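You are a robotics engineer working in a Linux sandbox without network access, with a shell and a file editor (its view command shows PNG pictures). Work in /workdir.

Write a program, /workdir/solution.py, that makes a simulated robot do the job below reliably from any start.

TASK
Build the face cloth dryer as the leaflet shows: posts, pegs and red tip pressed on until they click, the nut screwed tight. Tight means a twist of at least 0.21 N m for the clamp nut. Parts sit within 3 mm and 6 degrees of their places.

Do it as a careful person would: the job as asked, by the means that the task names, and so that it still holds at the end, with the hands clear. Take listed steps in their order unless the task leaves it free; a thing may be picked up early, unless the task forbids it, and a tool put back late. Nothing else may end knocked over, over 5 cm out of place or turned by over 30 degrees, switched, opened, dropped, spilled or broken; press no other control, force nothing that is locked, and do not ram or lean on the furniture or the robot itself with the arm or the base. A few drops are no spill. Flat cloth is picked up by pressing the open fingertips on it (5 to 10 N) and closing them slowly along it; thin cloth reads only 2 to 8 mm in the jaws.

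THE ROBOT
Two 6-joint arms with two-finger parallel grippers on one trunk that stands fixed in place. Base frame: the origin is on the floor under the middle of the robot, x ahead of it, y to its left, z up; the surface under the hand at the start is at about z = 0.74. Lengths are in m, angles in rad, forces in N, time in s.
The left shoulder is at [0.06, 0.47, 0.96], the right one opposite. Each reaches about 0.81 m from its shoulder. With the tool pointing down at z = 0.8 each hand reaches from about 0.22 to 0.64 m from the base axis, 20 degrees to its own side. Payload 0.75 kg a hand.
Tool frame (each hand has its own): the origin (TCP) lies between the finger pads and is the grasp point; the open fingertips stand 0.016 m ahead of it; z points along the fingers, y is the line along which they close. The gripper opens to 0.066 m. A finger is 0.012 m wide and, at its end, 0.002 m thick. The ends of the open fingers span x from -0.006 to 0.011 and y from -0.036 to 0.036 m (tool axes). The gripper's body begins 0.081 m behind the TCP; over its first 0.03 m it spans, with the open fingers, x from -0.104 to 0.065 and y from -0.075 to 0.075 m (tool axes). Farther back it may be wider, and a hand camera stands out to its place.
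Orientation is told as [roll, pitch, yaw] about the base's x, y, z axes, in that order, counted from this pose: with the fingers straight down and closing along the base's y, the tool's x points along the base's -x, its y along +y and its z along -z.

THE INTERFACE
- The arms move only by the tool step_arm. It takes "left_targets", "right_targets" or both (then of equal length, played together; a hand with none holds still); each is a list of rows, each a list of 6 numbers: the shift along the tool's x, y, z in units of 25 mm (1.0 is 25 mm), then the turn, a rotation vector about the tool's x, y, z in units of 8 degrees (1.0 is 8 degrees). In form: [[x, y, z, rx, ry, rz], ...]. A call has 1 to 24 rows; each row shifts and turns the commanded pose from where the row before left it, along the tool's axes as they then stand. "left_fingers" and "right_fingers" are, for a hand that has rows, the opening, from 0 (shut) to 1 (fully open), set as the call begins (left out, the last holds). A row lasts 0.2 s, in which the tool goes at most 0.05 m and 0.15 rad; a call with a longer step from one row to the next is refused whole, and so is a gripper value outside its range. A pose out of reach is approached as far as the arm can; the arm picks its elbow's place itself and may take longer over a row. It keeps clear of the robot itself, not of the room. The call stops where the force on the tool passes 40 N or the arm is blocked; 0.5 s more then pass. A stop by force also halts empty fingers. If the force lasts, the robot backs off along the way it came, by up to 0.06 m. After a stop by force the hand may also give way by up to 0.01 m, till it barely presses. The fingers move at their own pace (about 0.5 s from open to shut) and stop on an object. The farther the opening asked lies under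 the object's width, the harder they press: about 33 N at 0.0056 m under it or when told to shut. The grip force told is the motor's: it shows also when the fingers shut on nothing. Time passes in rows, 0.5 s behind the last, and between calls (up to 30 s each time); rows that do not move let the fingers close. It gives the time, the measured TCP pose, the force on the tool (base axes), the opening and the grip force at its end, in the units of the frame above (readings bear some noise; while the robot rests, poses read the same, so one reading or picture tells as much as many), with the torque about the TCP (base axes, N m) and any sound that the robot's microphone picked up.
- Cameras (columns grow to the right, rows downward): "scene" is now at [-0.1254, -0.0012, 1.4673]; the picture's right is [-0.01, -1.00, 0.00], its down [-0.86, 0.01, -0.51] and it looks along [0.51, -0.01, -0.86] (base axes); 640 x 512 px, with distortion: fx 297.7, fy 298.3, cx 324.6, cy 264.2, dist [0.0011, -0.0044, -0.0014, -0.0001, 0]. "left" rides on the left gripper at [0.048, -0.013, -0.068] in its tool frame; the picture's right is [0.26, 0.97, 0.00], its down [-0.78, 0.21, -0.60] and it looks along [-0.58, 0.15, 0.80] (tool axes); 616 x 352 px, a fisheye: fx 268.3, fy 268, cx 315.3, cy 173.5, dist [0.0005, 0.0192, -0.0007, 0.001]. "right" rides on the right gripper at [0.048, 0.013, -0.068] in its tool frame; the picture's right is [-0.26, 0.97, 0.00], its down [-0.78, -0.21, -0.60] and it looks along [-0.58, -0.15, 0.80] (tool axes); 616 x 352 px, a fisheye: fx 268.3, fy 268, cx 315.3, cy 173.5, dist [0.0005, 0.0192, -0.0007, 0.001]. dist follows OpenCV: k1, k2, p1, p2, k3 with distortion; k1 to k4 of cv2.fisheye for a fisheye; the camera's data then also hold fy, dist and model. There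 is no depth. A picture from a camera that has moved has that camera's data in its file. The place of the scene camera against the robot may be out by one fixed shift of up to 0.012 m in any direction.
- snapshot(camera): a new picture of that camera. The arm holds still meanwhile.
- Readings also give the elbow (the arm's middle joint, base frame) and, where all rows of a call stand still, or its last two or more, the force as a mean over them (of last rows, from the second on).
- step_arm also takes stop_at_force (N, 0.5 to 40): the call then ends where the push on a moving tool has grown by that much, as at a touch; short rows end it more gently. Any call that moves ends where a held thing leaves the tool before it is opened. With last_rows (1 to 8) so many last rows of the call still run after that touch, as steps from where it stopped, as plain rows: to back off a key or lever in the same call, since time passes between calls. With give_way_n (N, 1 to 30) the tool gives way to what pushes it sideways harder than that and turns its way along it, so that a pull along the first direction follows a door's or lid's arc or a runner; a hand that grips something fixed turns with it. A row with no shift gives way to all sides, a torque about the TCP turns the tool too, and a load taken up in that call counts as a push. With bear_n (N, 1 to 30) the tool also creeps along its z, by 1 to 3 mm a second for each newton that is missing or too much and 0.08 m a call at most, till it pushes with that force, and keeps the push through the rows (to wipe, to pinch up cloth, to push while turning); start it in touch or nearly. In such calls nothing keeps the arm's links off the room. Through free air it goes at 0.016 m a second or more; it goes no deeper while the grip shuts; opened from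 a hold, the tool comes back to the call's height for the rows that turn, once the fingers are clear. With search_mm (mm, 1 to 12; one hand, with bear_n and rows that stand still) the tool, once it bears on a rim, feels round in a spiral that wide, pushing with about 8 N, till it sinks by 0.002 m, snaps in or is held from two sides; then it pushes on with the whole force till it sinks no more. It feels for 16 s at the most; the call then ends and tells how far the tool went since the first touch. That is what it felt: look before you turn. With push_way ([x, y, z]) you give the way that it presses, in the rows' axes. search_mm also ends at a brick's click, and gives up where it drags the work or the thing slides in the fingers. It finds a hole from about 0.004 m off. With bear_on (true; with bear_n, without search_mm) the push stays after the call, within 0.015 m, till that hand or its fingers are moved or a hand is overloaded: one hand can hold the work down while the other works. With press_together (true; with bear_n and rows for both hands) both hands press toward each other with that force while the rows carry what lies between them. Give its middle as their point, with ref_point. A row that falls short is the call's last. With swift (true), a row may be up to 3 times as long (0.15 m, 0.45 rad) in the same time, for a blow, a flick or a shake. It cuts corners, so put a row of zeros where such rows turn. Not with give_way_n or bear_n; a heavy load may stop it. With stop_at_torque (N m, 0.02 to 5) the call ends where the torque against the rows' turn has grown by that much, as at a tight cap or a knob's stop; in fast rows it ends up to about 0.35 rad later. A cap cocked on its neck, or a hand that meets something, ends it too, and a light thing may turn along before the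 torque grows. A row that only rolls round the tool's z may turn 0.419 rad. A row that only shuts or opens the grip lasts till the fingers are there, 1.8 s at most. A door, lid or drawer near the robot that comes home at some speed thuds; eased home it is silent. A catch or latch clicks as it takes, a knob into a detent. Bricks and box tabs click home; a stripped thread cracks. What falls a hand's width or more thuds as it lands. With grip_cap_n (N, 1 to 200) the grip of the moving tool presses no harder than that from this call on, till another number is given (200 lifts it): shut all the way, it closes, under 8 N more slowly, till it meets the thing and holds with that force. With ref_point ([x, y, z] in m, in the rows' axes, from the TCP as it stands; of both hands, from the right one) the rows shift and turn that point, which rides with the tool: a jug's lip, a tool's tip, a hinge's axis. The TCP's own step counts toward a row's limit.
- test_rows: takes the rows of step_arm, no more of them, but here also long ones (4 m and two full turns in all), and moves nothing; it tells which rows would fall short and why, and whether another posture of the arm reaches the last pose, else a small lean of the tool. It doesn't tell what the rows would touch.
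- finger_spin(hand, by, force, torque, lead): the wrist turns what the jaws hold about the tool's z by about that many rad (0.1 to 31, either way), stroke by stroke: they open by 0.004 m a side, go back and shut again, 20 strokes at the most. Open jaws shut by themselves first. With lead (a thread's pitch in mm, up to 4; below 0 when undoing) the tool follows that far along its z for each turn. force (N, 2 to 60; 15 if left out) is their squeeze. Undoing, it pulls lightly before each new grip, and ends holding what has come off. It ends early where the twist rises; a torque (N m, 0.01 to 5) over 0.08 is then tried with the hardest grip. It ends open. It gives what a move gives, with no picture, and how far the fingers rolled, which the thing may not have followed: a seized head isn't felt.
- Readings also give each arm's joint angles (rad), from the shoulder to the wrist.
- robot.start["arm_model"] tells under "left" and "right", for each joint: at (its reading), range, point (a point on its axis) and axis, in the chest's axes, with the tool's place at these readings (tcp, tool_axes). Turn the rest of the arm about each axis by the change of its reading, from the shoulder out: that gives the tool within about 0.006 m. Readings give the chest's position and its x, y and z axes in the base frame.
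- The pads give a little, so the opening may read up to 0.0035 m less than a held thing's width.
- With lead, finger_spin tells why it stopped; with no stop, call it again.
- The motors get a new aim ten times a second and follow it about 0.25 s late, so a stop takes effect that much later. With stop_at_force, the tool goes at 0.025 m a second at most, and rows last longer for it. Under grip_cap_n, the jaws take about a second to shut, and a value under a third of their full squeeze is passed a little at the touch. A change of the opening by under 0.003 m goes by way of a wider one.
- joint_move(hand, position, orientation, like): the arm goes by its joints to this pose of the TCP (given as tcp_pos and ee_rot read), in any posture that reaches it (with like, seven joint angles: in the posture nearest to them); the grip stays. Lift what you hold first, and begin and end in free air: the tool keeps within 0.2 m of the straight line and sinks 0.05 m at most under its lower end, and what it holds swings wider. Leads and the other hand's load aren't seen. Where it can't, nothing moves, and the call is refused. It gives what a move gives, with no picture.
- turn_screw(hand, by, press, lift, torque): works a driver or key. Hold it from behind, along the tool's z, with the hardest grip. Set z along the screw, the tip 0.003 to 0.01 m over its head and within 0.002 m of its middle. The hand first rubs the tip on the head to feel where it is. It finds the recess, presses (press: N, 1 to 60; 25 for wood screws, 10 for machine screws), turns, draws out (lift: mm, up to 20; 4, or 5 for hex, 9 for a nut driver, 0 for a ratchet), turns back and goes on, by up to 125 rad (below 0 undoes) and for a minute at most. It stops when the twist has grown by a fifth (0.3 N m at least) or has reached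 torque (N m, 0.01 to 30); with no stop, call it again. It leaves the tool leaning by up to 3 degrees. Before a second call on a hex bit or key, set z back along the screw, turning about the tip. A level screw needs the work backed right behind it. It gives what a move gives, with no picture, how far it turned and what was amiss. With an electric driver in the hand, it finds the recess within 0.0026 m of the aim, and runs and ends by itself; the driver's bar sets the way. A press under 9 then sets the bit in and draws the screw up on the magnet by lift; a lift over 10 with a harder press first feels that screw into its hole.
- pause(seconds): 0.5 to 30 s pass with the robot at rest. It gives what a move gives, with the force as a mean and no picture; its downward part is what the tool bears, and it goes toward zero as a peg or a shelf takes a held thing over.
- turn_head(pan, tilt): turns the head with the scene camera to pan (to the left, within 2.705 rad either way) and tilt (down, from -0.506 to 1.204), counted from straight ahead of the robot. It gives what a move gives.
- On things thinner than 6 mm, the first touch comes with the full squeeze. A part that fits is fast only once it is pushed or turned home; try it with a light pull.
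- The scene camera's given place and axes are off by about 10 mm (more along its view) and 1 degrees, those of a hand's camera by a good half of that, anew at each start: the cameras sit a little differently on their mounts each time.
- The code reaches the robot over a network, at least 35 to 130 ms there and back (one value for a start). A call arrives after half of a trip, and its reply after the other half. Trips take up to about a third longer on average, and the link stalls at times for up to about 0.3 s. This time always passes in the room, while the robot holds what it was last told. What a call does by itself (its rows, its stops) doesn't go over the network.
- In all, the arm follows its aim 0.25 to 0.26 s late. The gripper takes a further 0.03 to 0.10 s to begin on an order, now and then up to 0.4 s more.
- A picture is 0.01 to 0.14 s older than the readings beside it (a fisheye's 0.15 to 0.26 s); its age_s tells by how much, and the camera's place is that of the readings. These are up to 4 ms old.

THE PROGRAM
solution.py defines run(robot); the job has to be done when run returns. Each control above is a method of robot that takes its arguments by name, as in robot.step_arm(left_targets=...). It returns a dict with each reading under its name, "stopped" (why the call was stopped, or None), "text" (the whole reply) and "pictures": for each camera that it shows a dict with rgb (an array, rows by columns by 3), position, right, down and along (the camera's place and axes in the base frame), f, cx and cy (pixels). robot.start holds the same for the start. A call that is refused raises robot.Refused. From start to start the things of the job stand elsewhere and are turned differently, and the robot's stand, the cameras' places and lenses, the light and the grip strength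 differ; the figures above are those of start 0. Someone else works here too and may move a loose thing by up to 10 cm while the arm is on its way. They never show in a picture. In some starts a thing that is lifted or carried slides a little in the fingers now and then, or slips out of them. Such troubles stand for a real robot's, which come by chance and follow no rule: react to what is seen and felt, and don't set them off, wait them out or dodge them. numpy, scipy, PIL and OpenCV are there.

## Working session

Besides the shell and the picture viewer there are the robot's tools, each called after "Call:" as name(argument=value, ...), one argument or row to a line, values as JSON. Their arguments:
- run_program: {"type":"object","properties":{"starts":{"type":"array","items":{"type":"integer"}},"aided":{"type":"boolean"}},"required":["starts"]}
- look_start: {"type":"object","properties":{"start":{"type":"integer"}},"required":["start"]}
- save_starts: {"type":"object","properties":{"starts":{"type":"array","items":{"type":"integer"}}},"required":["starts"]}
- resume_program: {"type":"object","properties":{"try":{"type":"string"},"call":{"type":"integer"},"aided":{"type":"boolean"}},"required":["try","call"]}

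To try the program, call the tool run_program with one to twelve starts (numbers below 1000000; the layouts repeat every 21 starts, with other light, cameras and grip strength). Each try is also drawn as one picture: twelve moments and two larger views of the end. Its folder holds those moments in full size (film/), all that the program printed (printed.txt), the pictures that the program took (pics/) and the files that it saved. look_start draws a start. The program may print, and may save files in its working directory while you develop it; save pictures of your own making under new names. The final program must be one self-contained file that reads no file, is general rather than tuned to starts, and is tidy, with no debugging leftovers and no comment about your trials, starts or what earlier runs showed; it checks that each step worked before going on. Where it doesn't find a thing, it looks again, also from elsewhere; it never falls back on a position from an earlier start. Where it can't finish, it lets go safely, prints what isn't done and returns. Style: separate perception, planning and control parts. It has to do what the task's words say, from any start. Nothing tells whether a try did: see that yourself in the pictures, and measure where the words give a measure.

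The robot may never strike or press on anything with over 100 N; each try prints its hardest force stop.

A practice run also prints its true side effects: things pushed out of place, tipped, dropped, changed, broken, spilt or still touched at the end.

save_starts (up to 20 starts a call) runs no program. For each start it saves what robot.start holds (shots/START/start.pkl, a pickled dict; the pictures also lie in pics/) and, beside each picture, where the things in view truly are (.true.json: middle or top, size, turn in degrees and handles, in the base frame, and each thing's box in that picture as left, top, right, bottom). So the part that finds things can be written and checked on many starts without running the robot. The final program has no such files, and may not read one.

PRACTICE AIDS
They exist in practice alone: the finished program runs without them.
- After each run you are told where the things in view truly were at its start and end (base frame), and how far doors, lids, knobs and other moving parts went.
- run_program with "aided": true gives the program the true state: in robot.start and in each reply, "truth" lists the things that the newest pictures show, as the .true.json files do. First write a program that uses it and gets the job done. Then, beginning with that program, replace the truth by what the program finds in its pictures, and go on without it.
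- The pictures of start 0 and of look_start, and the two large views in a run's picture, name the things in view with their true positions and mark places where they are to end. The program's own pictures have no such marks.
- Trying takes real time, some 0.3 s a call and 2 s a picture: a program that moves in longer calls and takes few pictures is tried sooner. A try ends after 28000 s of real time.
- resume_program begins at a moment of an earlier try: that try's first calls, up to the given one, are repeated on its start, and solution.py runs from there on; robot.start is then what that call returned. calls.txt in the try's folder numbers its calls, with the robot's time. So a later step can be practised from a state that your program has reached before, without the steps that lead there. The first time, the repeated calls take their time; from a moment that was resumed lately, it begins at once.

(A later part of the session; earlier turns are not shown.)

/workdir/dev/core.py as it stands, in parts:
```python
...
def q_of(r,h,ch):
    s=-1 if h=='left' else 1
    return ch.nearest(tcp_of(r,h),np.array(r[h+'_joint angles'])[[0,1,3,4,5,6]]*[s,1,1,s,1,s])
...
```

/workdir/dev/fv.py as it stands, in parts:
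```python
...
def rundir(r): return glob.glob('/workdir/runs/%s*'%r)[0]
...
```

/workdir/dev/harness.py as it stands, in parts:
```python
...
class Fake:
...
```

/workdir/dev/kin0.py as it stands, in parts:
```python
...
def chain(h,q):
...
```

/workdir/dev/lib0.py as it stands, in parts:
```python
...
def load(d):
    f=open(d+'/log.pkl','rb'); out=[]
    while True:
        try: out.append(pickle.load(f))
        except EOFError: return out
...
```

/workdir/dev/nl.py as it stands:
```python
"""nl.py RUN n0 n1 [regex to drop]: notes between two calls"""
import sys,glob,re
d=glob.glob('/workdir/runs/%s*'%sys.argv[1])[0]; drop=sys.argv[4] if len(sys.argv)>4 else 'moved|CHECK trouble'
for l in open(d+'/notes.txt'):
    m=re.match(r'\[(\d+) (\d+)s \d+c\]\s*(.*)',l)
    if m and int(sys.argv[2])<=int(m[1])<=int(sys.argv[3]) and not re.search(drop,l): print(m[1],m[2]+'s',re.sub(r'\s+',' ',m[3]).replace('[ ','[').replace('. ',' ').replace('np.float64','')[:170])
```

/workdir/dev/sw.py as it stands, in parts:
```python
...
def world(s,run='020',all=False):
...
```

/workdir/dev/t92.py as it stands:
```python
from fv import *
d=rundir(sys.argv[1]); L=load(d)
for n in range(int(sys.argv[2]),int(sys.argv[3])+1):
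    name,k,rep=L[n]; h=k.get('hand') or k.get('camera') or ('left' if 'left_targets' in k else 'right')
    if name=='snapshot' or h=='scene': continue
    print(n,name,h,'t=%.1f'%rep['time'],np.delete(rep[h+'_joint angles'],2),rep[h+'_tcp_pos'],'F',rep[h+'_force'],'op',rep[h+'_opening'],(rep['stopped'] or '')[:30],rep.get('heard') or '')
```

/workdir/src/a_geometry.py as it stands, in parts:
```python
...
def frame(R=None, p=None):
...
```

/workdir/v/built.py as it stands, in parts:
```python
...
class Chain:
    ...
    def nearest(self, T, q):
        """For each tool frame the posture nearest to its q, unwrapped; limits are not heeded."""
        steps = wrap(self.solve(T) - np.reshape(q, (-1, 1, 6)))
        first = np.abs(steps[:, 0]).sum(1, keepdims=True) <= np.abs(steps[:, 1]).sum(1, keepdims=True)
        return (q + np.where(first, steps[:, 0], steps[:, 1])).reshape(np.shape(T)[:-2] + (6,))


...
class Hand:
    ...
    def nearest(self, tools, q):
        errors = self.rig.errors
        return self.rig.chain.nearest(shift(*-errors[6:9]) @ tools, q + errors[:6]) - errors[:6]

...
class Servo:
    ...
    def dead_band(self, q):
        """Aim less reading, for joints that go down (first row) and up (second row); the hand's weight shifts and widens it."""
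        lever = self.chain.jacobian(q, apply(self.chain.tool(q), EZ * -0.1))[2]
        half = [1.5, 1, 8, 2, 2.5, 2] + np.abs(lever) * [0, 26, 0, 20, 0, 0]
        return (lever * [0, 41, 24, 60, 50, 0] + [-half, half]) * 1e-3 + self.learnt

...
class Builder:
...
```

```bash
cd /workdir/dev; python nl.py 029_start12 385 580 'moved|fits|CHECK trouble|push  4|push 4' | cut -c1-130
```

```text
386 750s joint [0.78 0.65] [-0.7 0.4 -0.3 0.1 -0.1 -0 ] astray [-1.8 1.8 25.1 -0.2 -0.3 0.1]
390 754s hover [-1.8 0.7 32 0.1 0.2 0.3] [0 0.]
391 756s touch [-0.4 -1.1 22.4 -0.3 -0.2 0.5]
394 764s push 8 [-1.1 -0.7 -0.4 -0.4 -0.1 0.1]
397 765s joint [0.76 0.77] [-1 0.2 0.2 -1 -0.4 0.3] astray [-0.6 -0.2 1.7 -0.5 -0.1 0.1]
401 769s joint [0.71 0.82] [0.4 -0 -0.4 0.3 -0.2 -0.7] astray [-0.5 -0.2 0.1 -0 -0.1 0.8]
401 769s RESULT dish clicks 0 [-0.5 -0.2 0.1 -0 -0.1 0.8]
401 769s CHECK dish1
401 769s pick short post 0.70 left [[0.6, 0.18], [0.6, 0.18], [0.6, 0.18]]
408 779s look short post 0.75 [1.9 2 -4.4 0.7 -0.1 0.8]
414 786s grip short post left miss [-0.5 -0.8 0.7] width 18.0/19.0
415 787s direct 0.60 handover 1.31
421 801s joint [0.79 0.87] [-0.4 -2.1 -0.2 0.4 0.8 -0.4] astray [-0.8 -4 42.2 0.1 1.3 -0.5]
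424 803s joint [0.73 0.83] [0.3 0.6 1.1 0.2 0.3 0.1] astray [2.4 3.7 26.7 0.5 -0 -0.3]
428 807s hover [1.5 -0.3 24.7 -0.8 -0 -0.1] [0 0.]
429 808s touch [1.3 2.6 22.9 -0.3 -0.1 -0 ]
431 814s push 8 [1.2 1.8 21.8 0.3 0.9 -0.8]
434 815s joint [0.74 0.85] [0.1 0.1 -0.1 0 -0.1 0.2] astray [-0.4 0.7 26.7 -0.6 0.8 0.3]
438 819s hover [-1 -0.2 22.9 -0.9 0.4 0.6] [0 0.]
439 820s touch [0.5 2 22.9 -0.4 0.2 0.5]
441 826s push 8 [0.6 1.2 22 0.2 1 -0.2]
444 827s joint [0.8 0.82] [-0.2 0.1 0.5 -0 0.1 -0.2] astray [1.6 2.3 27.8 0.3 -0.1 0.6]
448 831s hover [1.6 0.9 24.2 -0.3 0.3 0.2] [1 0.6]
449 832s touch [-0.8 1.8 22.1 -0.1 0.4 0.6]
451 838s push 8 [-0.5 2.6 21.5 0.3 0.9 -0.2]
454 839s joint [0.76 0.88] [-0.6 -0.9 -0.9 0 0.1 -0.2] astray [-3.5 -0.2 30.8 0.5 0.2 1.1]
458 843s hover [-0.5 1 26 1 0.1 -0 ] [-1 -0.6]
459 844s touch [-1.2 1.7 22.6 0.8 0 0.3]
461 850s push 8 [-1.4 1.4 21.8 0.2 0.9 -0.4]
464 851s joint [0.81 0.81] [0.6 1.7 0.4 -0.1 0.2 -0.2] astray [-1.5 0.1 23.9 -1.3 0.5 0.9]
468 855s hover [-2 -0.1 25.6 -0.6 0.5 0.6] [-0.6 1 ]
469 856s touch [-0.3 2.9 23.5 0.7 0.5 0.1]
471 862s push 8 [-0.5 2.2 22.8 0.5 1.2 -0.6]
474 863s joint [0.78 0.81] [-0.2 -0.4 -0.3 0.1 -0.2 -0.3] astray [1.4 1.2 26.7 1 -0.2 0.2]
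475 865s hover [0.1 -1.1 25.5 0.4 0 0.1] [0.6 -1 ]
476 866s touch [1.4 0.6 22.3 0.6 0.1 -0.2]
478 872s push 8 [0.6 0.4 21.6 0.4 0.9 -0.4]
481 873s joint [0.8 0.8] [-0.2 -0.5 -0.1 -0 -0.1 0.2] astray [1.1 5.5 29.4 0 0 -0.5]
485 877s hover [1 0.4 24.5 -0.3 0.1 -0.1] [2.1 1.2]
486 878s touch [2.6 2.4 22.7 0.5 0 -0.4]
488 884s push 8 [2.3 1.4 21.5 0.4 0.6 -0.2]
491 885s joint [0.77 0.85] [-0.3 -0.7 -0.3 0.2 0.1 -0 ] astray [-2.4 -2.3 27.9 0.4 -0.1 0.8]
495 889s hover [-3 -0.7 26.4 0 0.4 0.6] [-2.1 -1.2]
496 890s touch [-2 0.2 22.7 0.5 0.3 0.5]
498 896s push 8 [-0.6 -0.1 21.6 0.6 1.3 -0.9]
499 898s !! trying again: the short post does not go in
499 898s direct 0.77 handover 1.41
504 901s joint [0.83 0.88] [-0 0.1 0.1 -0.1 -0 0.8] astray [3 3.3 41.5 0.1 0.1 -0.6]
507 903s joint [0.86 0.84] [0.2 0.8 0.4 0.1 0.1 0.5] astray [1.2 1.7 25.6 -0.1 0.2 -0.4]
509 905s hover [0.4 0.1 24.8 -0.6 0.1 -0.3] [0 0.]
510 906s touch [1.4 0.7 22.2 -0.3 -0 -0.3]
512 912s push 8 [0.8 0.9 21.1 0.4 0.7 -0.3]
515 913s joint [0.83 0.85] [-0.1 0.4 -0 -0 0.1 -0.2] astray [1.3 -2.1 26.7 -0.8 0.2 -0.3]
519 917s hover [-0.7 1.5 25.5 0.6 0 0.3] [0 0.]
520 918s touch [0.1 2 22.1 0.8 -0 0.1]
522 924s push 8 [0.7 0.4 21.4 0.3 0.9 -0.3]
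525 925s joint [0.79 0.82] [-0.4 -0.3 -0.6 -0 0.2 0.3] astray [-1.5 7 31.8 0.9 0.5 -0.2]
529 929s hover [1 1.8 26.1 0.4 -0.4 -0.7] [1.1 0.5]
530 930s touch [2.7 1.8 22.8 0.3 -0.7 -0.9]
532 936s push 8 [2.1 3.2 22.1 0.5 0.8 -0.6]
535 938s joint [0.78 0.83] [0.6 -0.1 -0.2 -0.1 -0.1 0.1] astray [1.9 -1.6 25.9 -1 -0 0.2]
539 941s hover [-2 -0.6 23.9 -0.5 0.5 0.6] [-1.1 -0.5]
540 943s touch [-0.3 1.2 23.1 0.3 0.3 0.3]
542 949s push 8 [-0.5 0.6 22.2 0.4 0.8 -0.6]
545 950s joint [0.79 0.84] [-0.4 -0.7 1 0.2 0 0.2] astray [-0 1.9 29.5 0.4 -0.2 -0.3]
547 952s hover [-0.9 0.6 24.9 0.1 -0.1 -0.4] [-0.5 1.1]
548 953s touch [0.7 2.1 22.3 0.7 -0.4 -0.6]
550 959s push 8 [0.3 4 21.2 0.5 0.8 -0.7]
553 960s joint [0.81 0.82] [0.5 0.8 0 -0 -0.1 -0.1] astray [2.6 -1.2 26.5 -1.2 -0.1 -0.3]
557 964s hover [1.9 -0.4 26.3 -0 -0.3 -0.3] [0.5 -1.1]
558 966s touch [0.4 0.8 24.3 0.3 -0.2 0.3]
560 972s push 8 [-0.3 0.3 23.3 0.5 0.6 -0.2]
563 973s joint [0.75 0.87] [-0.2 -0.8 -0.5 0.1 -0 0.3] astray [1.2 1 30.2 0.7 -0 -0.3]
567 977s hover [1.8 1.1 25.1 1 -0.7 -0.2] [2.1 1.1]
568 978s touch [2.5 1.5 22.5 1.2 -0.8 -0.3]
570 984s push 8 [2.3 3.7 21.7 0.2 0.8 -0.1]
573 985s joint [0.8 0.88] [-0.6 0.2 -1 -0.1 0 -0.6] astray [0.4 -1.2 29.2 -0.9 0.2 0.4]
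577 989s hover [-3.1 -1.8 24.9 0.1 0.2 0.3] [-2.1 -1.1]
578 990s touch [-2 -0.5 22.7 0.6 0.1 -0.1]
580 996s step_arm ['heard: snap']
```

```bash
cd /workdir/dev; cat > t102.py <<'E'
"""aims against readings"""
from fv import *
d=rundir(sys.argv[1]); L=load(d); f=open(d+'/aims.pkl','rb'); A=[]
while True:
    try: A.append(pickle.load(f))
    except EOFError: break
B=Builder(Fake(L[0][2])); H=B.world.hands; prev={}
for i,(n,aims) in enumerate(A):
    if not int(sys.argv[2])-1<=n<=int(sys.argv[3]): continue
    name,k,rep=L[i+1]; h=k.get('hand') or k.get('camera') or ('left' if 'left_targets' in k else 'right')
    if name=='snapshot' or h=='scene': continue
    j=h=='right'; hand=H[j]; q=q_of(rep,h,hand.rig.chain); aim=aims[j][0]
    if name=='joint_move':
        T=frame(Rotation.from_euler('xyz',k['orientation']).as_matrix()@UPRIGHT,k['position']); aim=hand.rig.chain.nearest(T,q)
    band=B.servos[hand].dead_band(q)
    if h in prev: print(n,name[:4],h[0],'dq',np.round((q-prev[h][0])*1e3).astype(int),'daim',np.round((aim-prev[h][1])*1e3).astype(int),'aim-q-mid',np.round((aim-q-band.mean(0))*1e3).astype(int))
    else: print('q',q,'half band',np.round((band[1]-band[0])*500,1))
    prev[h]=q,aim
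E
python t102.py 029_start12 422 470 | sed 's/  */ /g; s/\[ /[/g'; python t102.py 029_start13 198 208 | sed 's/  */ /g; s/\[ /[/g'
```

```text
q [-1.045 0.93 1.18 -0.614 -0.3 0.457] half band [1.5 17.3 8. 2.3 2.5 2. ]
425 join l dq [0 0 -1 -54 4 53] daim [-5 -30 9 -65 3 65] aim-q-mid [0 -15 5 -6 1 5]
426 join l dq [0 -1 -2 -14 6 12] daim [1 19 -11 9 10 -9] aim-q-mid [2 5 -4 17 5 -16]
427 join l dq [1 0 -1 1 3 -1] daim [0 -1 -2 -3 4 3] aim-q-mid [1 4 -5 14 6 -12]
428 join l dq [-1 0 -1 5 8 -5] daim [1 0 -1 4 4 -3] aim-q-mid [3 4 -5 12 1 -10]
429 step l dq [1 12 -11 15 -9 -16] daim [-1 29 -1 12 -16 -12] aim-q-mid [1 20 5 9 -6 -7]
430 step l dq [1 -5 26 82 -29 -75] daim [1 10 15 36 -9 -28] aim-q-mid [0 35 -5 -37 15 39]
431 step l dq [-2 3 -11 -28 13 41] daim [0 12 8 -1 7 10] aim-q-mid [2 44 14 -9 8 8]
432 step l dq [2 -18 7 -54 17 34] daim [2 -78 -1 -32 4 15] aim-q-mid [2 -16 6 13 -5 -10]
435 join l dq [0 0 -11 -23 3 12] daim [-2 29 -24 -31 12 17] aim-q-mid [0 13 -7 4 4 -5]
436 join l dq [-1 13 1 48 -1 -45] daim [2 20 0 32 -3 -29] aim-q-mid [2 20 -7 -12 2 12]
437 join l dq [0 1 -1 -22 0 17] daim [-1 -17 0 -14 -6 16] aim-q-mid [2 3 -6 -5 -4 11]
438 join l dq [0 -1 0 -24 -1 28] daim [0 -20 -1 -13 4 13] aim-q-mid [2 -17 -6 7 1 -4]
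439 step l dq [-1 6 -7 15 -6 -18] daim [0 44 0 34 -8 -33] aim-q-mid [3 21 0 25 -1 -20]
440 step l dq [2 -2 16 72 -18 -62] daim [3 9 20 58 -12 -52] aim-q-mid [3 31 5 11 5 -9]
441 step l dq [-2 0 1 -13 0 20] daim [0 12 8 -1 7 10] aim-q-mid [6 43 12 23 12 -20]
442 step l dq [2 -16 3 -33 14 10] daim [0 -75 -6 -35 6 14] aim-q-mid [4 -16 3 21 4 -16]
445 join l dq [0 -1 -10 -22 8 35] daim [-4 26 -19 -43 10 49] aim-q-mid [0 10 -6 0 6 -1]
446 join l dq [-1 10 -1 24 13 -26] daim [2 19 -1 19 6 -21] aim-q-mid [2 19 -6 -5 -1 4]
447 join l dq [1 0 1 1 -5 -4] daim [-1 -17 -1 -13 -10 11] aim-q-mid [1 2 -8 -20 -7 18]
448 join l dq [-1 1 -1 -9 -4 8] daim [1 0 1 1 -2 -1] aim-q-mid [2 1 -6 -10 -5 9]
449 step l dq [1 7 -2 -5 -11 5] daim [-1 26 -1 14 -6 -14] aim-q-mid [1 21 -5 8 0 -10]
450 step l dq [2 1 6 47 -9 -40] daim [3 10 13 43 -1 -37] aim-q-mid [1 30 2 4 8 -7]
451 step l dq [1 1 -2 13 5 -5] daim [0 12 8 -1 7 8] aim-q-mid [1 40 12 -10 10 7]
452 step l dq [5 -32 28 -13 8 -7] daim [6 -82 10 -10 2 -8] aim-q-mid [1 -11 -5 -7 3 6]
455 join l dq [-1 17 -5 43 -3 -39] daim [-2 46 -11 44 -5 -38] aim-q-mid [1 18 -11 -6 1 7]
456 join l dq [1 0 -2 -13 -6 16] daim [1 -16 4 15 -12 -15] aim-q-mid [1 1 -5 23 -4 -23]
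457 join l dq [0 0 1 6 -4 -7] daim [1 0 -2 6 10 -6] aim-q-mid [2 2 -8 23 9 -22]
458 join l dq [0 0 -3 33 3 -30] daim [0 0 1 5 3 -5] aim-q-mid [1 1 -4 -5 9 3]
459 step l dq [0 10 -10 -20 3 16] daim [0 26 -3 -13 -5 10] aim-q-mid [1 17 3 3 1 -3]
460 step l dq [3 -2 -3 10 17 0] daim [2 11 -3 6 19 5] aim-q-mid [0 31 3 -1 3 2]
461 step l dq [-2 3 -4 2 1 8] daim [0 12 8 -1 7 8] aim-q-mid [1 39 14 -4 9 2]
462 step l dq [2 -12 0 -75 22 58] daim [0 -71 -17 -40 13 25] aim-q-mid [0 -20 -4 32 -1 -31]
465 join l dq [0 0 -6 32 -7 -34] daim [1 27 -13 -5 -3 8] aim-q-mid [0 7 -10 -6 4 11]
466 join l dq [-1 1 12 41 -19 -41] daim [1 -6 32 74 -27 -74] aim-q-mid [2 1 10 28 -4 -23]
467 join l dq [1 0 1 -3 9 8] daim [-1 1 -14 -54 17 54] aim-q-mid [1 2 -5 -23 4 23]
468 join l dq [1 -1 0 -28 3 28] daim [1 0 1 4 -9 -4] aim-q-mid [1 2 -3 9 -8 -9]
469 step l dq [0 12 0 66 -28 -62] daim [1 31 0 58 -15 -57] aim-q-mid [2 21 -4 0 6 -4]
470 step l dq [2 -5 9 21 3 -13] daim [3 11 6 17 6 -9] aim-q-mid [3 37 -6 -4 9 0]
q [-0.956 0.561 1.433 0.049 1.18 0.121] half band [1.5 13.5 8. 2.1 2.5 2. ]
200 join l dq [-1 0 -2 -1 -5 4] daim [0 -12 -2 -5 -3 2] aim-q-mid [2 -1 -3 -3 -5 3]
201 step l dq [0 10 -3 -1 -5 -5] daim [-1 23 -2 3 -4 -6] aim-q-mid [2 13 -1 1 -4 2]
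202 step l dq [0 -1 26 -1 -27 5] daim [0 -1 29 0 -17 1] aim-q-mid [1 12 2 2 5 -1]
203 step l dq [-1 17 3 1 -20 -3] daim [0 17 11 0 -29 0] aim-q-mid [2 12 11 0 -4 2]
204 step l dq [0 5 7 0 -23 -1] daim [0 14 8 0 -21 0] aim-q-mid [2 21 12 1 -2 3]
205 step l dq [0 0 0 -2 0 1] daim [0 -22 -16 0 1 -2] aim-q-mid [1 -2 -4 2 -2 0]
206 step l dq [0 -1 0 2 -3 0] daim [0 0 0 0 0 0] aim-q-mid [2 -1 -4 1 1 1]
207 step l dq [0 -61 -44 -1 101 1] daim [-1 -73 -50 -1 102 2] aim-q-mid [1 -13 -9 0 2 2]
```

```bash
cd /workdir/dev; cat ../src/f_clearance.py ../src/b_kinematics.py; python nl.py 029_start12 660 750 'moved|fits|CHECK trouble|push  4|push 4' | cut -c1-130 | head -40; python t102.py 029_start12 680 690 | sed 's/  */ /g; s/\[ /[/g'
```

```text
# ======================================================================
# Planning: reach and clearance
# ======================================================================

class Cloud:
    """Balls that cover the skin of a rigid thing, in small groups for a quick first test."""

    def __init__(self, points, radii):
        groups = [np.arange(len(points))]
        while len(groups[0]) > 16:
            groups = [half for group in groups for half in
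                      np.array_split(group[np.argsort(points[group, np.ptp(points[group], axis=0).argmax()])], 2)]
        index = np.array([np.resize(group, len(groups[0])) for group in groups])
        self.points, self.radii = points[index], np.broadcast_to(radii, len(points))[index]
        self.centres = self.points.mean(1)
        self.bounds = (np.linalg.norm(self.points - self.centres[:, None], axis=2) + self.radii).max(1)

    def room(self, poses, obstacles, room):
        """The given room, or less where the obstacles come nearer. Deep overlaps are not told apart."""
        room = np.array(np.broadcast_to(room, len(poses)), float)
        if not len(poses):
            return room
        turns, places = poses[:, :3, :3].transpose(0, 2, 1), poses[:, None, :3, 3]
        centres = self.centres @ turns + places
        low, high = centres.min((0, 1)), centres.max((0, 1))
        for body in obstacles:
            shape, middle = body.shape, body.middle
            if np.maximum(low - middle, middle - high).max() > shape.radius + self.bounds.max() + room.max():
                continue
            back, live = inv(body.pose), np.flatnonzero(room > -4 * MM)
            local = apply(back, centres[live])
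            gap = np.maximum(shape.low - local, local - shape.high).max(2) - self.bounds
            i, group = np.nonzero(gap < room[live, None])
            near = shape.distance(local[i, group]) - self.bounds[group] < room[live[i]]
            i, group = live[i[near]], group[near]
            for part in range(0, len(i), 2000):
                k, g = i[part:part + 2000], group[part:part + 2000]
                points = apply(back, self.points[g] @ turns[k] + places[k]).reshape(-1, 3)
                np.minimum.at(room, k, (shape.distance(points).reshape(len(k), -1) - self.radii[g]).min(1))
        return room


def finger_cloud():
    fine, coarse = np.vstack(FINGER.skins(2.5 * MM)), np.vstack(FINGER.skins(7 * MM))
    points = np.vstack([fine[fine[:, 2] > -8 * MM], coarse[coarse[:, 2] <= -8 * MM]])
    return Cloud(points, 3 * MM * ramp(points[:, 2], 0, -50 * MM))


FINGER_CLOUD = finger_cloud()
PALM_CLOUD = Cloud(np.vstack(PALM.skins(16 * MM)), 8 * MM)
LINK_BALL = Cloud(np.zeros((1, 3)), 55 * MM)
FINGERTIP = np.array([3.3, 0, 16.6]) * MM
WIDE_OPEN = 66 * MM


def gripper_room(tools, openings, obstacles, most=10 * MM):
    """How near the obstacles come to a gripper at each of these tool frames."""
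    aside = np.tile(np.eye(4), (len(tools), 1, 1))
    room = PALM_CLOUD.room(tools, obstacles, most)
    for side in (1, -1):
        aside[:, 1, 1], aside[:, 1, 3] = side, side * np.asarray(openings) / 2
        room = FINGER_CLOUD.room(tools @ aside, obstacles, room)
    return room


def gripper_bodies(tool, opening):
    return [Body("palm", PALM, pose=tool)] + [Body("finger", FINGER, pose=tool @ side) for side in finger_frames(opening)]


class Hand:
    """One arm as the planner knows it. Its joint angles are always those that would be read."""

    SWEEP = np.array([0.55, 0.55, 0.42, 0.18, 0.22, 0.1])

    def __init__(self, name, rig):
        self.name, self.rig = name, rig
        self.shoulder = rig.chain.shoulder
        self.rest = np.array([0.0, -0.75, 1.9, 0.0, 1.3, 0.0])
        self.joints = self.opening = self.load = self.grip = self.width = self.other = None

    @property
    def tool(self):
        return self.rig.tool(self.joints)

    def reach(self, places):
        """How far places are from the shoulder, seen from above."""
        return np.linalg.norm((places - self.shoulder)[..., :2], axis=-1)

    def tools(self, q):
        return shift(*self.rig.errors[6:9]) @ self.rig.chain.links(q + self.rig.errors[:6])[2]

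    def nearest(self, tools, q):
        errors = self.rig.errors
        return self.rig.chain.nearest(shift(*-errors[6:9]) @ tools, q + errors[:6]) - errors[:6]

    def toward(self, tool, q):
        """The posture near q for a frame; if that is out of reach, one that gives up the frame's turn before its place."""
        exact, weights = self.nearest(tool, q), np.repeat([1, 0.03], 3)
        if np.isfinite(exact).all() and (exact > Chain.LOW).all() and (exact < Chain.HIGH).all() and exact[2] > 0.3:
            return exact
        low, high = np.minimum(q, Chain.LOW + [0.03, 0.03, 0.3, 0.03, 0.03, 0.03]), np.maximum(q, Chain.HIGH - 0.03)
        return least_squares(lambda x: np.r_[weights * offset(tool, self.rig.tool(x)), 0.005 * (x - q)], q, bounds=(low - 1e-6, high + 1e-6)).x

    @staticmethod
    def strain(q):
        """How unfit postures are for fine work; infinite for those that the arm cannot take."""
        slack = np.minimum(q - Chain.LOW, Chain.HIGH - q).min(-1)
        bend, wrist = q[..., 2] - 0.2, np.abs(q[..., 4])
        motor_in = wrist - 1.65 - 0.55 * ramp(np.cos(q[..., 5]) * np.sign(q[..., 4]), -0.8, 0.1)
        cost = 0.5 * ramp(slack, 0.3, 0.05) + 0.8 * ramp(bend, 0.75, 0.2) ** 2 + 0.4 * ramp(wrist, 0.35, 0.05)
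        cost = cost + 0.1 * np.abs(q[..., 3]) + 0.02 * np.abs(q[..., 5])
        return np.where((slack > 0.04) & (bend > 0.2) & (motor_in < 0), cost, np.inf)

    def postures(self, tools, *side_trips):
        """For each tool frame the best posture and its strain, if short straight moves reach its side trips."""
        errors = self.rig.errors
        both = wrap(self.rig.chain.solve(shift(*-errors[6:9]) @ tools) - errors[:6])
        costs = self.strain(both)
        for trip in side_trips:
            i, k = np.nonzero(np.isfinite(costs))
            there = self.nearest(trip[i], both[i, k])
            costs[i, k] += np.where(np.abs(there - both[i, k]).max(1) < 0.9, 0.2 * self.strain(there), np.inf)
        return both[np.arange(len(both)), costs.argmin(1)], costs.min(1)

    def link_room(self, q, obstacles, room):
        elbow, wrist, _ = self.rig.chain.links(q)
        balls = [(self.shoulder + 2 * elbow) / 3] + [elbow + share * (wrist - elbow) for share in np.linspace(0, 1, 7)]
        poses = np.tile(np.eye(4), (len(balls) * len(elbow), 1, 1))
        poses[:, :3, 3] = np.vstack(balls)
        return LINK_BALL.room(poses, obstacles, np.tile(np.broadcast_to(room, len(elbow)), len(balls))).reshape(len(balls), -1).min(0)

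    def room(self, q, obstacles, most=30 * MM):
        """How near the obstacles come to the arm, with what it holds, in each posture."""
        tools = self.tools(q)
        room = self.link_room(q, obstacles, gripper_room(tools, self.opening, obstacles, most))
        return self.load.kind.cloud.room(tools @ inv(self.grip), obstacles, room) if self.load else room

    def bodies(self, q=None):
        """The arm as a set of obstacles."""
        q = self.joints if q is None else q
        elbow, wrist, _ = (x[0] for x in self.rig.chain.links(q))
        links = [Body("link", LINK, pose=frame(turn_onto(EZ, b - a), a)) for a, b in ((self.shoulder, elbow), (elbow, wrist))]
        return links + gripper_bodies(self.rig.tool(q), self.opening)


def find_path(hand, goal, obstacles, front_edge, rng, strict, margin=20 * MM):
    """Postures after the present one, with straight free ways between them, that end at the goal; or None.

    The margin is less near an end that has less room. A strict path gains it soon, and keeps a load well over the table.
    """
    ends = np.array([hand.joints, goal])
    room_at_ends, gain = hand.room(ends, obstacles), 0.12 if strict else 0.035
    least_x = min(front_edge + 0.04, hand.tools(ends)[:, 0, 3].min() - 5 * MM) - 0.06 * (not strict) if hand.load else 0.15
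    leeway = 0.02 if np.isfinite(hand.strain(ends)).all() else 0.1

    def free(q):
        away = np.linalg.norm((q[:, None] - ends) * hand.SWEEP, axis=2)
        needed = np.minimum(margin, (room_at_ends - 1.5 * MM + gain * away).min(1))
        ok = (np.isfinite(hand.strain(q)) | (away.min(1) < leeway)) & (hand.tools(q)[:, 0, 3] > least_x)
        ok[ok] = hand.room(q[ok], obstacles, margin + MM) > needed[ok]
        return ok

    def way_free(a, b):
        steps = int(np.abs(b - a) @ hand.SWEEP / (14 * MM)) + 2
        return free(np.linspace(a, b, steps)[2::5]).all() and free(np.linspace(a, b, steps)).all()

    if way_free(*ends):
        return [goal]
    lifts = [hand.nearest(shift(z=up) @ hand.tools(ends) @ shift(z=-back), ends)
             for up in (0, 0.04, 0.09, 0.16) for back in (0, 0.04, 0.09) if up or back]
    lifts += [ends + [0, -a, a * b, 0, a * c, 0] for a in (0.2, 0.45) for b, c in ((0, 1), (0.7, 0))]
    nodes, known = np.vstack([ends] + [q[free(q)] for q in (np.nan_to_num(np.vstack(lifts), nan=9.0),)]), {}
    for attempt in range(5 if strict else 10):
        share = rng.random((min(40 + 20 * attempt, 140), 1))
        extra = ends[0] + share * (ends[1] - ends[0]) - [0, 0.25, 0, 0, 0, 0]
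        extra = extra + rng.normal(size=extra.shape) * [0.2, 0.25, 0.25, 0.3, 0.4, 0.4] * (1 + 0.4 * (attempt % 5))
        nodes = np.vstack([nodes, extra[free(extra)]])
        steps = np.abs(nodes[:, None] - nodes)
        lengths = (steps * [1.7, 1.7, 1.3, 1, 1, 1]).max(2) + 0.5 * steps @ hand.SWEEP + 0.35
        for _ in range(60):
            for (a, b), ok in known.items():
                lengths[a, b] = lengths[b, a] = lengths[a, b] * ok
            before = dijkstra(lengths, indices=0, return_predecessors=True)[1]
            route = [1]
            while before[route[0]] >= 0:
                route.insert(0, before[route[0]])
            if route[0] != 0:
                break
            for a, b in zip(route, route[1:]):
                if (a, b) not in known:
                    known[a, b] = way_free(nodes[a], nodes[b])
                if not known[a, b]:
                    break
            else:
                return list(nodes[route[1:]])
    return None


# ======================================================================
# Kinematics of one arm
# ======================================================================

def _turns(axis, angles):
    """Rotations about a coordinate axis (1 is y, 2 is z), one for each angle."""
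    i, j = ((2, 0), (0, 1))[axis - 1]
    R = np.zeros((len(angles), 3, 3))
    R[:, axis, axis] = 1
    R[:, i, i] = R[:, j, j] = np.cos(angles)
    R[:, j, i] = np.sin(angles)
    R[:, i, j] = -R[:, j, i]
    return R


class Chain:
    """Waist, shoulder, elbow, forearm roll, wrist pitch and wrist roll."""

    UPPER = np.array([0.05955, 0.0, 0.3])
    FORE, HAND = 0.2997, 0.1995
    LOW = np.array([-3.05, -1.81, 0.035, -3.05, -1.83, -3.05])
    HIGH = np.array([3.05, 1.22, 3.10, 3.05, 2.19, 3.05])

    def __init__(self, shoulder):
        self.shoulder = np.array(shoulder, float)

    def links(self, q):
        """Elbows, wrists and tool frames for rows of joint angles."""
        q = np.atleast_2d(q)
        R = _turns(2, q[:, 0]) @ _turns(1, q[:, 1])
        elbow = self.shoulder + R @ self.UPPER
        R = R @ _turns(1, q[:, 2])
        wrist = elbow + R[:, :, 2] * self.FORE
        T = np.tile(np.eye(4), (len(q), 1, 1))
        T[:, :3, :3] = R @ _turns(2, q[:, 3]) @ _turns(1, q[:, 4]) @ _turns(2, q[:, 5])
        T[:, :3, 3] = wrist + T[:, :3, 2] * self.HAND
        return elbow, wrist, T

    def tool(self, q):
        return self.links(q)[2][0]

    def jacobian(self, q, point):
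        """How a point that rides with the tool, and the tool's turn, follow the joints; in base axes."""
        elbow, wrist, T = (x[0] for x in self.links(q))
        side, fore = rz(q[0])[:, 1], unit(wrist - elbow)
        axes = np.array([EZ, side, side, fore, rot(fore * q[3]) @ side, T[:3, 2]])
        pivots = np.array([self.shoulder, self.shoulder, elbow, wrist, wrist, wrist])
        return np.vstack([np.cross(axes, point - pivots).T, axes.T])

    def solve(self, T):
        """Both wrist postures for each tool frame, (n, 2, 6); not a number where out of reach."""
        T = np.reshape(T, (-1, 4, 4))
        way = T[:, :3, 3] - T[:, :3, 2] * self.HAND - self.shoulder
        upper, crook = np.linalg.norm(self.UPPER), np.arctan2(self.UPPER[0], self.UPPER[2])
        cosine = ((way ** 2).sum(1) - upper ** 2 - self.FORE ** 2) / (2 * upper * self.FORE)
        bend = np.where(np.abs(cosine) < 1, np.arccos(np.clip(cosine, -1, 1)), np.nan)
        waist = np.arctan2(way[:, 1], way[:, 0])
        lean = np.arctan2(np.hypot(way[:, 0], way[:, 1]), way[:, 2]) - crook
        lean = lean - np.arctan2(self.FORE * np.sin(bend), upper + self.FORE * np.cos(bend))
        M = (_turns(2, waist) @ _turns(1, lean + bend + crook)).transpose(0, 2, 1) @ T[:, :3, :3]
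        postures = [[waist, lean, bend + crook, np.arctan2(s * M[:, 1, 2], s * M[:, 0, 2]),
                     s * np.arccos(np.clip(M[:, 2, 2], -1, 1)), np.arctan2(s * M[:, 2, 1], -s * M[:, 2, 0])]
                    for s in (1, -1)]
        return np.array(postures).transpose(2, 0, 1)

    def nearest(self, T, q):
        """For each tool frame the posture nearest to its q, unwrapped; limits are not heeded."""
        steps = wrap(self.solve(T) - np.reshape(q, (-1, 1, 6)))
        first = np.abs(steps[:, 0]).sum(1, keepdims=True) <= np.abs(steps[:, 1]).sum(1, keepdims=True)
        return (q + np.where(first, steps[:, 0], steps[:, 1])).reshape(np.shape(T)[:-2] + (6,))
660 1100s grip hub right miss [-0.5 -0 -0.1] width 26.3/28.0
668 1118s joint [0.85 0.71] [-1.4 -3.3 1.4 -0.4 -0.1 2.2] astray [-0.5 -1.6 90.4 -0.3 -0.1 -1.7]
671 1119s joint [0.87 0.7 ] [-0.6 -0.2 0.5 -0 0.2 0 ] astray [0.1 1.6 75.3 0.4 -0.3 -0.1]
678 1125s joint [0.78 0.74] [-0.2 1.6 0.9 0.1 -0.2 -0.2] astray [-0.2 2.3 39.7 0.1 -0.3 0.1]
679 1126s hover [-0.5 0.3 38 -0.4 -0.2 0.2] [0 0.]
680 1127s touch [0.1 0.3 34.3 -0.1 -0.6 -0.3]
682 1133s push 8 [0.8 2.7 33.8 0 0 -0.2]
685 1134s joint [0.79 0.77] [-0.6 1.3 -0.2 0 -0 0.2] astray [0.4 2.1 40.6 -0 -0.3 -0.1]
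689 1138s hover [-1.1 0.7 38.8 -0.2 -0.1 0 ] [0 0.]
690 1139s touch [-1.1 0.8 34.1 -0 -0.1 0.1]
692 1145s push 8 [-1 1.5 34.2 -0.1 0.3 -0.2]
695 1146s joint [0.79 0.75] [0.1 0 0.3 -0.2 0.1 -0.1] astray [-0.9 1 39.7 0.3 -0.2 -0.1]
699 1150s hover [-1.6 0.4 38 0.1 -0.3 -0.3] [0.8 -0.9]
700 1151s touch [-1.6 0.6 34.2 0.2 -0 -0.2]
702 1157s push 8 [-1.6 0.6 33.8 0 0.3 -0.7]
705 1158s joint [0.76 0.73] [0.1 -0.3 0.5 -0 -0.2 -0.1] astray [-1 1 39.6 0.8 -0.6 -0.1]
706 1160s hover [-0.8 0.9 36.5 0.2 -0.2 0.1] [-0.8 0.9]
707 1161s touch [-0.9 0.9 34.5 0.4 -0.1 -0.3]
709 1167s push 8 [-0.6 1.3 33.5 -0.2 0.3 0 ]
712 1168s joint [0.78 0.75] [0.2 0.5 -0.4 -0 -0 -0 ] astray [0.3 1.5 40.2 -0 0.1 -0.2]
716 1172s hover [-0.4 1.2 38.6 -0.3 -0.3 -0.2] [0.9 0.8]
717 1173s touch [-0.4 1.4 34.1 -0.5 -0.3 0.1]
719 1179s push 8 [-0.4 1.3 33.8 -0.2 0.2 -0.4]
722 1180s joint [0.79 0.79] [-0 -2.7 -0.6 -0.3 0.3 -0 ] astray [-0.4 -1 38 1 -0.2 -0.6]
726 1184s hover [-0.9 -0.4 36.4 0.5 0.3 -0 ] [-0.9 -0.8]
727 1185s touch [-1.4 -1.2 34.4 0.5 0.2 -0.4]
729 1191s push 8 [-1.3 -0.6 34.1 -0.3 0.3 -0.2]
732 1192s joint [0.69 0.75] [1.4 -1 0.9 -0 -0.4 -0.1] astray [2.4 -0.7 38.2 1.8 -2.9 0.5]
736 1196s hover [0.7 -2 37.6 -0.4 -0.3 -0.1] [1.7 -1.7]
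737 1197s touch [0.6 -1.9 34 -0.3 -0.6 0.1]
739 1203s push 8 [0.4 1.7 21.5 1.3 -0.7 -0.5]
742 1212s push 8 [-0.5 0.6 -0.5 -0.2 0.1 -0.5]
745 1213s joint [0.78 0.84] [0.5 -1.2 -0.7 0.1 0.2 -0.5] astray [0.3 -0 0.3 0.2 1.1 -0.7]
749 1217s joint [0.81 0.76] [-0.9 0.1 -1 0.5 0.6 -1.2] astray [0.3 0.2 0.9 0.1 0.8 -0.9]
749 1217s RESULT hub clicks 0 [0.3 0.2 0.9 0.1 0.8 -0.9]
749 1217s CHECK hub1
749 1217s pick arm 0.69 right [[1.42, 0.32], [1.42, 0.32], [1.42, 0.32]]
q [0.719 0.389 1.03 -0.006 1.514 0.176] half band [1.5 13.6 8. 2. 2.5 2. ]
680 step r dq [0 5 3 2 0 8] daim [0 9 7 -3 -1 9] aim-q-mid [0 17 -1 -1 3 3]
681 step r dq [4 -15 25 -10 -10 1] daim [5 -27 28 -7 -15 -2] aim-q-mid [1 5 2 2 -2 0]
682 step r dq [0 0 1 -1 -5 1] daim [0 8 6 1 1 1] aim-q-mid [1 13 7 4 4 0]
683 step r dq [0 11 -39 6 29 -6] daim [1 15 -62 0 31 -6] aim-q-mid [2 17 -16 -2 6 -1]
686 join r dq [-1 3 3 0 -6 -1] daim [-1 0 18 8 -12 -2] aim-q-mid [1 14 0 6 0 -3]
687 join r dq [-3 0 0 6 2 1] daim [-1 -16 2 3 -3 3] aim-q-mid [3 -2 2 3 -4 -1]
688 join r dq [2 -1 2 -4 -2 -3] daim [5 0 0 -14 -2 1] aim-q-mid [7 0 0 -7 -5 3]
689 join r dq [1 0 0 -3 -4 1] daim [0 -1 2 6 -3 -3] aim-q-mid [6 -2 2 2 -4 -1]
690 step r dq [0 0 15 -1 -12 -1] daim [-3 0 26 5 -17 1] aim-q-mid [3 -2 14 8 -9 1]
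```

```bash
cd /workdir/dev; python nl.py 029_start12 60 330 'moved|fits|CHECK trouble|push|joint \[|hover|touch' | cut -c1-130;  python nl.py 029_start12 815 895 'moved|fits|CHECK trouble|push|joint \[|hover|touch' | cut -c1-130; cat t97.py | head -30
```

```text
61 147s board board 0.0015566382791740718 ((0.8052763654177068), 486) ((0.8088239776841952), 486)
61 147s board rack 0.0012728930839485675 ((0.7870127711265227), 1449) ((0.7758427330070018), 1449)
61 147s search ['hub'] [0.529 0.001] [0.809 0.281]
77 187s tidy hub [0.623 0.136 0.766] later inf
77 187s ferry inf + 0.01
77 187s ferry 0.18 + 0.02
80 195s look hub 0.93 [-0.7 2.2 -2 -0.5 -0.3 -0 ]
87 202s grip hub left miss [-3.9 -0.5 -0.7] width 26.4/28.0
95 212s tidy hub [0.419 -0.009 0.756] lane
98 222s look hub 0.91 [0.5 -4.5 2.1 0.4 0.4 0 ]
98 222s tidy hub [0.42 -0.014 0.758] lane
100 224s look hub 0.92 [0.9 0.5 0.9 -0.1 -0.1 -0.1]
106 231s grip hub right miss [-0 0.6 -0.4] width 26.3/28.0
114 244s tidy arm [0.54 -0.187 0.744] lane
118 254s look arm 0.91 [-0.2 0 0.5 -3.1 1.1 -0.2]
125 261s grip arm right miss [-0.6 -0.4 -0.7] width 9.0/9.9
133 272s tidy arm [0.422 -0.155 0.744] lane
138 283s look arm 0.71 [0.2 -0.1 0.4 0.4 0.5 -0.1]
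143 288s grip arm right miss [-0.1 -0.5 -0.7] width 8.8/9.9
151 300s tidy cover [0.522 0.143 0.757] later inf
151 300s ferry 0.57 + 0.01
154 308s look cover 0.59 [-5.4 0 -2.2 -0.9 0.2 -1.4]
154 308s tidy cover [0.516 0.144 0.754] later inf
154 308s ferry 0.58 + 0.01
156 311s look cover 0.54 [1.7 0.5 -0.8 -1 0.6 -0.3]
156 311s !! trying again: the cover is not where it was seen
160 320s board board 0.0016341611294702907 ((0.7992502203173811), 486) ((0.7942275850788699), 486)
160 320s board rack 0.0012494538805794542 ((0.789255363410596), 1449) ((0.7829014264330231), 1449)
160 320s search ['cover'] [0.376 0.004] [0.656 0.284]
177 363s site [0.436 -0.149 0.74 ] from [0.585 -0.047 0.74 ] [0.724, 0.495]
177 363s tidy dish [0.696 0.286 0.755] later 1.3
177 363s tidy cover [0.521 0.143 0.757] later inf
177 363s ferry 0.56 + 0.01
180 376s look cover 0.59 [-3.7 1 -2.6 -1.1 0.1 -0.7]
186 382s grip cover left miss [-0.8 -0.7 1.2] width 36.3/36.4
194 393s tidy cover [0.423 -0.11 0.746] lane
197 402s look cover 0.58 [0.5 -4.2 1.2 1.5 -0.8 0.4]
200 407s grip cover right miss [0 0.4 -0.1] width 36.8/36.4
208 418s tidy nut [0.49 0.414 0.747] later inf
208 418s ferry 0.20 + 0.00
210 427s look nut 0.75 [3 2.5 -2 2.2 -1.5 -0.2]
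216 434s grip nut left miss [-0.2 0.6 -0.1] width 30.4/31.0
224 447s tidy nut [0.397 -0.074 0.746] lane
228 458s look nut 0.83 [0.9 -6.7 -0.1 -0.5 2.2 2.6]
228 458s tidy nut [0.398 -0.081 0.746] lane
230 460s look nut 0.80 [-0.5 0.7 0.2 -0.4 -0.3 3.5]
235 466s grip nut right miss [1.1 0 -0.9] width 30.1/31.0
243 479s tidy red tip [0.394 0.208 0.748] later 1.2
246 488s look peg 0.88 [0.6 -0.4 -0.9 -0.3 1.8 -0.6]
246 488s drag peg [0.749 -0.547 0.745] [-0.03 0 0 ] [-0.091 1.039 1 -0.079 0.406 -0.016]
249 492s pressed [0.3 -1 -0.1 0.1 -0.2 0.4]
250 494s dragged [-36.4 -2 -10.9 0.4 1.4 0.5]
253 500s board board 0.0014974251267723115 ((0.8034242867718926), 486) ((0.7944304803026351), 486)
253 500s board rack 0.0012039027755837983 ((0.7921239202844919), 1449) ((0.7742363684248255), 1449)
253 500s search ['peg'] [0.594 -0.659] [0.827 -0.407]
267 533s look peg 0.84 [0.2 -0.1 -0.3 1.6 3.7 0.6]
267 533s drag peg [0.749 -0.548 0.745] [-0.039 -0.039 0 ] [-0.11 1.044 0.983 -0.007 0.432 -0.306]
270 537s pressed [-0.7 0.4 -1 -0 0 0.2]
271 541s dragged [-44.6 -45.8 -11 0.2 1.3 -0.3]
274 546s board board 0.0016396558954688834 ((0.7986255724136607), 486) ((0.7987203833719865), 486)
274 546s board rack 0.0012760715729659977 ((0.7960014913133483), 1449) ((0.7820058735211597), 1449)
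274 546s search ['peg'] [0.59 -0.659] [0.827 -0.427]
290 579s look peg 0.90 [0.6 -1.2 -0.4 -0.6 2.5 -0.7]
290 579s drag peg [0.755 -0.551 0.745] [-0.039 -0.039 0 ] [-0.082 1.063 0.956 -0.199 0.429 0.15 ]
294 584s pressed [1 0.1 -0.3 -0.1 -0.6 0.2]
295 588s dragged [-45.6 -41.2 -11 0.6 1 -0.2]
298 593s board board 0.0015817880563035458 ((0.8123428805633629), 486) ((0.7964653209264166), 486)
298 593s board rack 0.0012496321874174154 ((0.7885569111915085), 1449) ((0.7754261215873266), 1449)
298 593s search ['peg'] [0.596 -0.659] [0.827 -0.431]
311 620s tidy peg [0.472 -0.22 0.746] lane
313 628s look peg 0.76 [0.1 0.2 -0.3 -0.6 -0.8 -0.2]
316 632s grip peg right miss [-0.1 -0.5 -0.9] width 9.1/9.8
328 648s look foot 0.88 [-0.3 -0.5 0.8 -0.1 -0.8 10.4]
328 648s site [0.436 -0.149 0.74 ] from [0.585 -0.048 0.74 ] [0.724, 0.495]
823 1326s RESULT arm clicks 0 [0.8 -0.4 0.7 -6.1 2.9 1.3]
823 1326s CHECK arm2
823 1326s pick arm 2.50 right [[1.42, 0.35], [1.42, 0.35], [1.42, 0.35]]
826 1335s look arm 0.81 [-0.4 0.7 -1.4 -2.2 2.3 0.3]
829 1340s grip arm right miss [0.1 -1.2 -0.3] width 0.0/8.6
831 1342s !! trying again: the fingers missed the arm
836 1354s board board 0.0022753660520529184 ((0.9611547828316558), 486) ((0.952954272369209), 486)
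836 1354s board rack 0.0017637805139484874 ((0.7864390662942109), 1329) ((0.7805397878480745), 1329)
836 1354s pick arm 2.64 right [[1.42, 0.35], [1.42, 0.35], [1.42, 0.35]]
838 1359s look arm 0.86 [-0.3 -0.4 0.7 1.5 -0.3 0.4]
842 1364s grip arm right miss [-0.5 -0.4 -1 ] width 10.0/11.1
843 1365s direct inf handover 2.52
843 1365s !! trying again: there is no free way for the right arm
843 1365s direct inf handover 2.52
851 1411s meet arm 0.78 [2.9 4.1 -2.4 -1.4 2.2 -1.4]
858 1418s grip arm left miss [0.6 -0.3 -1 ] width 8.8/8.6
860 1421s direct inf handover 1.57
870 1447s meet arm 0.40 [7.3 6.8 3 3.1 -2.1 4.1]
877 1454s grip arm right miss [1.2 -2.7 -2 ] width 0.0/8.6
879 1457s !! trying again: the fingers missed the arm
884 1466s step_arm ['heard: thud']
891 1479s board board 0.0022768403331533404 ((0.9574295104658106), 486) ((0.9520435061985751), 486)
891 1479s board rack 0.0012487765581328247 ((0.796478368560876), 1330) ((0.7781061961850688), 1329)
891 1479s pick arm 1.93 left [[1.42, 0.35], [1.42, 0.35], [1.42, 0.35]]
893 1485s look arm 0.00 [-1.9 7.6 0.1 1.2 -0.4 90.1]
893 1485s !! trying again: the arm is not where it was seen
895 1488s board board 0.002276443983866505 ((0.9584199473647399), 486) ((0.9566250164442874), 486)
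895 1488s board rack 0.0011741241990471385 ((0.7966030994649882), 1330) ((0.7767404172804653), 1329)
895 1488s search ['arm'] [0.344 0.173] [0.589 0.453]
from harness import *
def topview(B,extra=(),z=520):
    W=B.world; im=np.full((int(.75*z),int(1.35*z),3),230,np.uint8)
    px=lambda p:np.c_[(.68-p[:,1])*z,(.95-p[:,0])*z].astype(np.int32)
    C=dict(wood=(190,150,100),teal=(0,140,130),yellow=(220,190,0),white=(255,255,255),dark=(50,50,50),red=(220,0,0))
    cv2.polylines(im,[px(apply(W.table.pose,np.array([[0,1.2,0],[0,0,0],[.8,0,0]])))],False,(0,0,0))
    for b in list(W.things())+list(extra):
        for c in sorted(b.shape.corners,key=lambda c:c[:,2].max()):
            H=cv2.convexHull(px(apply(b.pose,c))); cv2.fillPoly(im,[H],(255,0,255) if b in extra else C.get(b.colour,(150,150,150))); cv2.polylines(im,[H],True,(90,90,90))
    for h in W.hands:
        for r in (.68,.74): cv2.circle(im,tuple(px(h.shoulder[None])[0].tolist()),int(r*z),(0,0,255))
    return im
if __name__=='__main__':
    mosaic([topview(offline('/workdir/v','w%s'%s)) for s in sys.argv[1:]],2,'/workdir/v/a.png',sys.argv[1:])
```

```bash
cd /workdir/dev; python t92.py 029_start12 866 890 | sed 's/  */ /g; s/\[ /[/g'; python fv.py 029_start12 826 838 851 870 z=400 c=3
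```

```text
866 step_arm right t=1443.1 [0.925 0.073 1.403 -0.93 0.981 -1.963] [0.4673, -0.1513, 1.1951] F [-5.5, -6.9, -3.8] op 0.0499 
867 step_arm right t=1445.3 [1.199 0.33 1.239 -1.206 0.89 -2.532] [0.4057, 0.0168, 1.1698] F [-3.6, -9.9, -2.4] op 0.0499 
868 step_arm right t=1446.8 [1.197 0.529 1.237 -1.206 0.695 -2.536] [0.4043, 0.0812, 1.0562] F [-2.1, -4.7, 1.1] op 0.0499 
871 step_arm right t=1448.9 [1.136 0.637 1.082 -1.145 0.663 -2.634] [0.444, 0.0916, 1.0481] F [-6.6, -12.1, -0.7] op 0.0178 
872 joint_move right t=1449.7 [1.136 0.639 1.075 -1.133 0.663 -2.648] [0.4436, 0.093, 1.0486] F [-4.4, -12.1, -0.8] op 0.0178 
873 joint_move right t=1450.4 [1.136 0.642 1.07 -1.122 0.661 -2.658] [0.4435, 0.0938, 1.0478] F [-5.7, -12.2, -1.7] op 0.0178 
874 step_arm right t=1451.8 [1.127 0.684 1.005 -1.093 0.66 -2.698] [0.4511, 0.101, 1.0452] F [-7.3, -12.5, -0.3] op 0.0178 
875 joint_move right t=1452.6 [1.127 0.684 1.004 -1.079 0.66 -2.714] [0.4505, 0.1015, 1.0437] F [-1.2, -1.2, -1.7] op 0.0178 
876 joint_move right t=1453.4 [1.127 0.684 1.004 -1.077 0.66 -2.712] [0.4505, 0.1015, 1.0437] F [-3.4, -4.8, -1.3] op 0.0178 
877 step_arm right t=1454.4 [1.126 0.684 1.004 -1.094 0.66 -2.697] [0.4525, 0.1006, 1.0461] F [-0.6, 1.8, -0.9] op 0.0 
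878 step_arm right t=1455.3 [1.122 0.684 1.004 -1.096 0.658 -2.697] [0.4552, 0.0989, 1.0464] F [3.7, 9.5, 1.6] op 0.018 
879 step_arm right t=1457.1 [1.183 0.506 1.243 -1.197 0.689 -2.56 ] [0.4099, 0.0747, 1.0673] F [6.1, 13.7, -1.0] op 0.018 
880 step_arm left t=1460.2 [0.335 0.284 2.018 0.122 0.62 -0.199] [0.4411, 0.3225, 0.8361] F [1.5, -0.8, 3.5] op 0.0087 
881 step_arm left t=1461.6 [0.333 0.349 2.032 0.136 0.543 -0.22 ] [0.442, 0.323, 0.8096] F [1.4, -0.7, 4.1] op 0.0087 
882 step_arm left t=1463.0 [0.333 0.375 2.033 0.141 0.515 -0.225] [0.4431, 0.323, 0.8002] F [1.5, 0.3, 4.0] op 0.0087 
883 step_arm left t=1463.9 [0.332 0.375 2.037 0.138 0.513 -0.22 ] [0.4425, 0.3236, 0.7995] F [1.7, 0.5, 3.2] op 0.0178 
884 step_arm left t=1465.5 [0.332 0.264 2.049 0.126 0.618 -0.208] [0.4333, 0.3259, 0.8372] F [7.3, -2.3, -5.4] op 0.0178 thud
886 step_arm left t=1467.7 [0.194 -0.319 2.44 0.066 1.152 0.005] [0.2462, 0.4211, 0.9091] F [7.2, -1.4, -1.6] op 0.0178 
887 step_arm left t=1470.1 [0.035 -0.75 1.881 -0.026 1.312 0.033] [0.2988, 0.4667, 1.1946] F [0.2, -0.6, -5.0] op 0.0178 
888 step_arm right t=1471.8 [1.175 0.284 1.246 -1.19 0.885 -2.567] [0.4123, 0.0004, 1.1906] F [3.1, 6.4, 0.2] op 0.018 
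889 step_arm right t=1477.2 [0.267 -0.511 1.744 -0.279 1.208 -0.578] [0.3765, -0.4364, 1.2048] F [5.7, 1.8, 4.1] op 0.018 
890 step_arm right t=1479.4 [-0.003 -0.75 1.897 0.002 1.3 -0.003] [0.3002, -0.4702, 1.1905] F [4.5, 1.6, 4.3] op 0.018 
```

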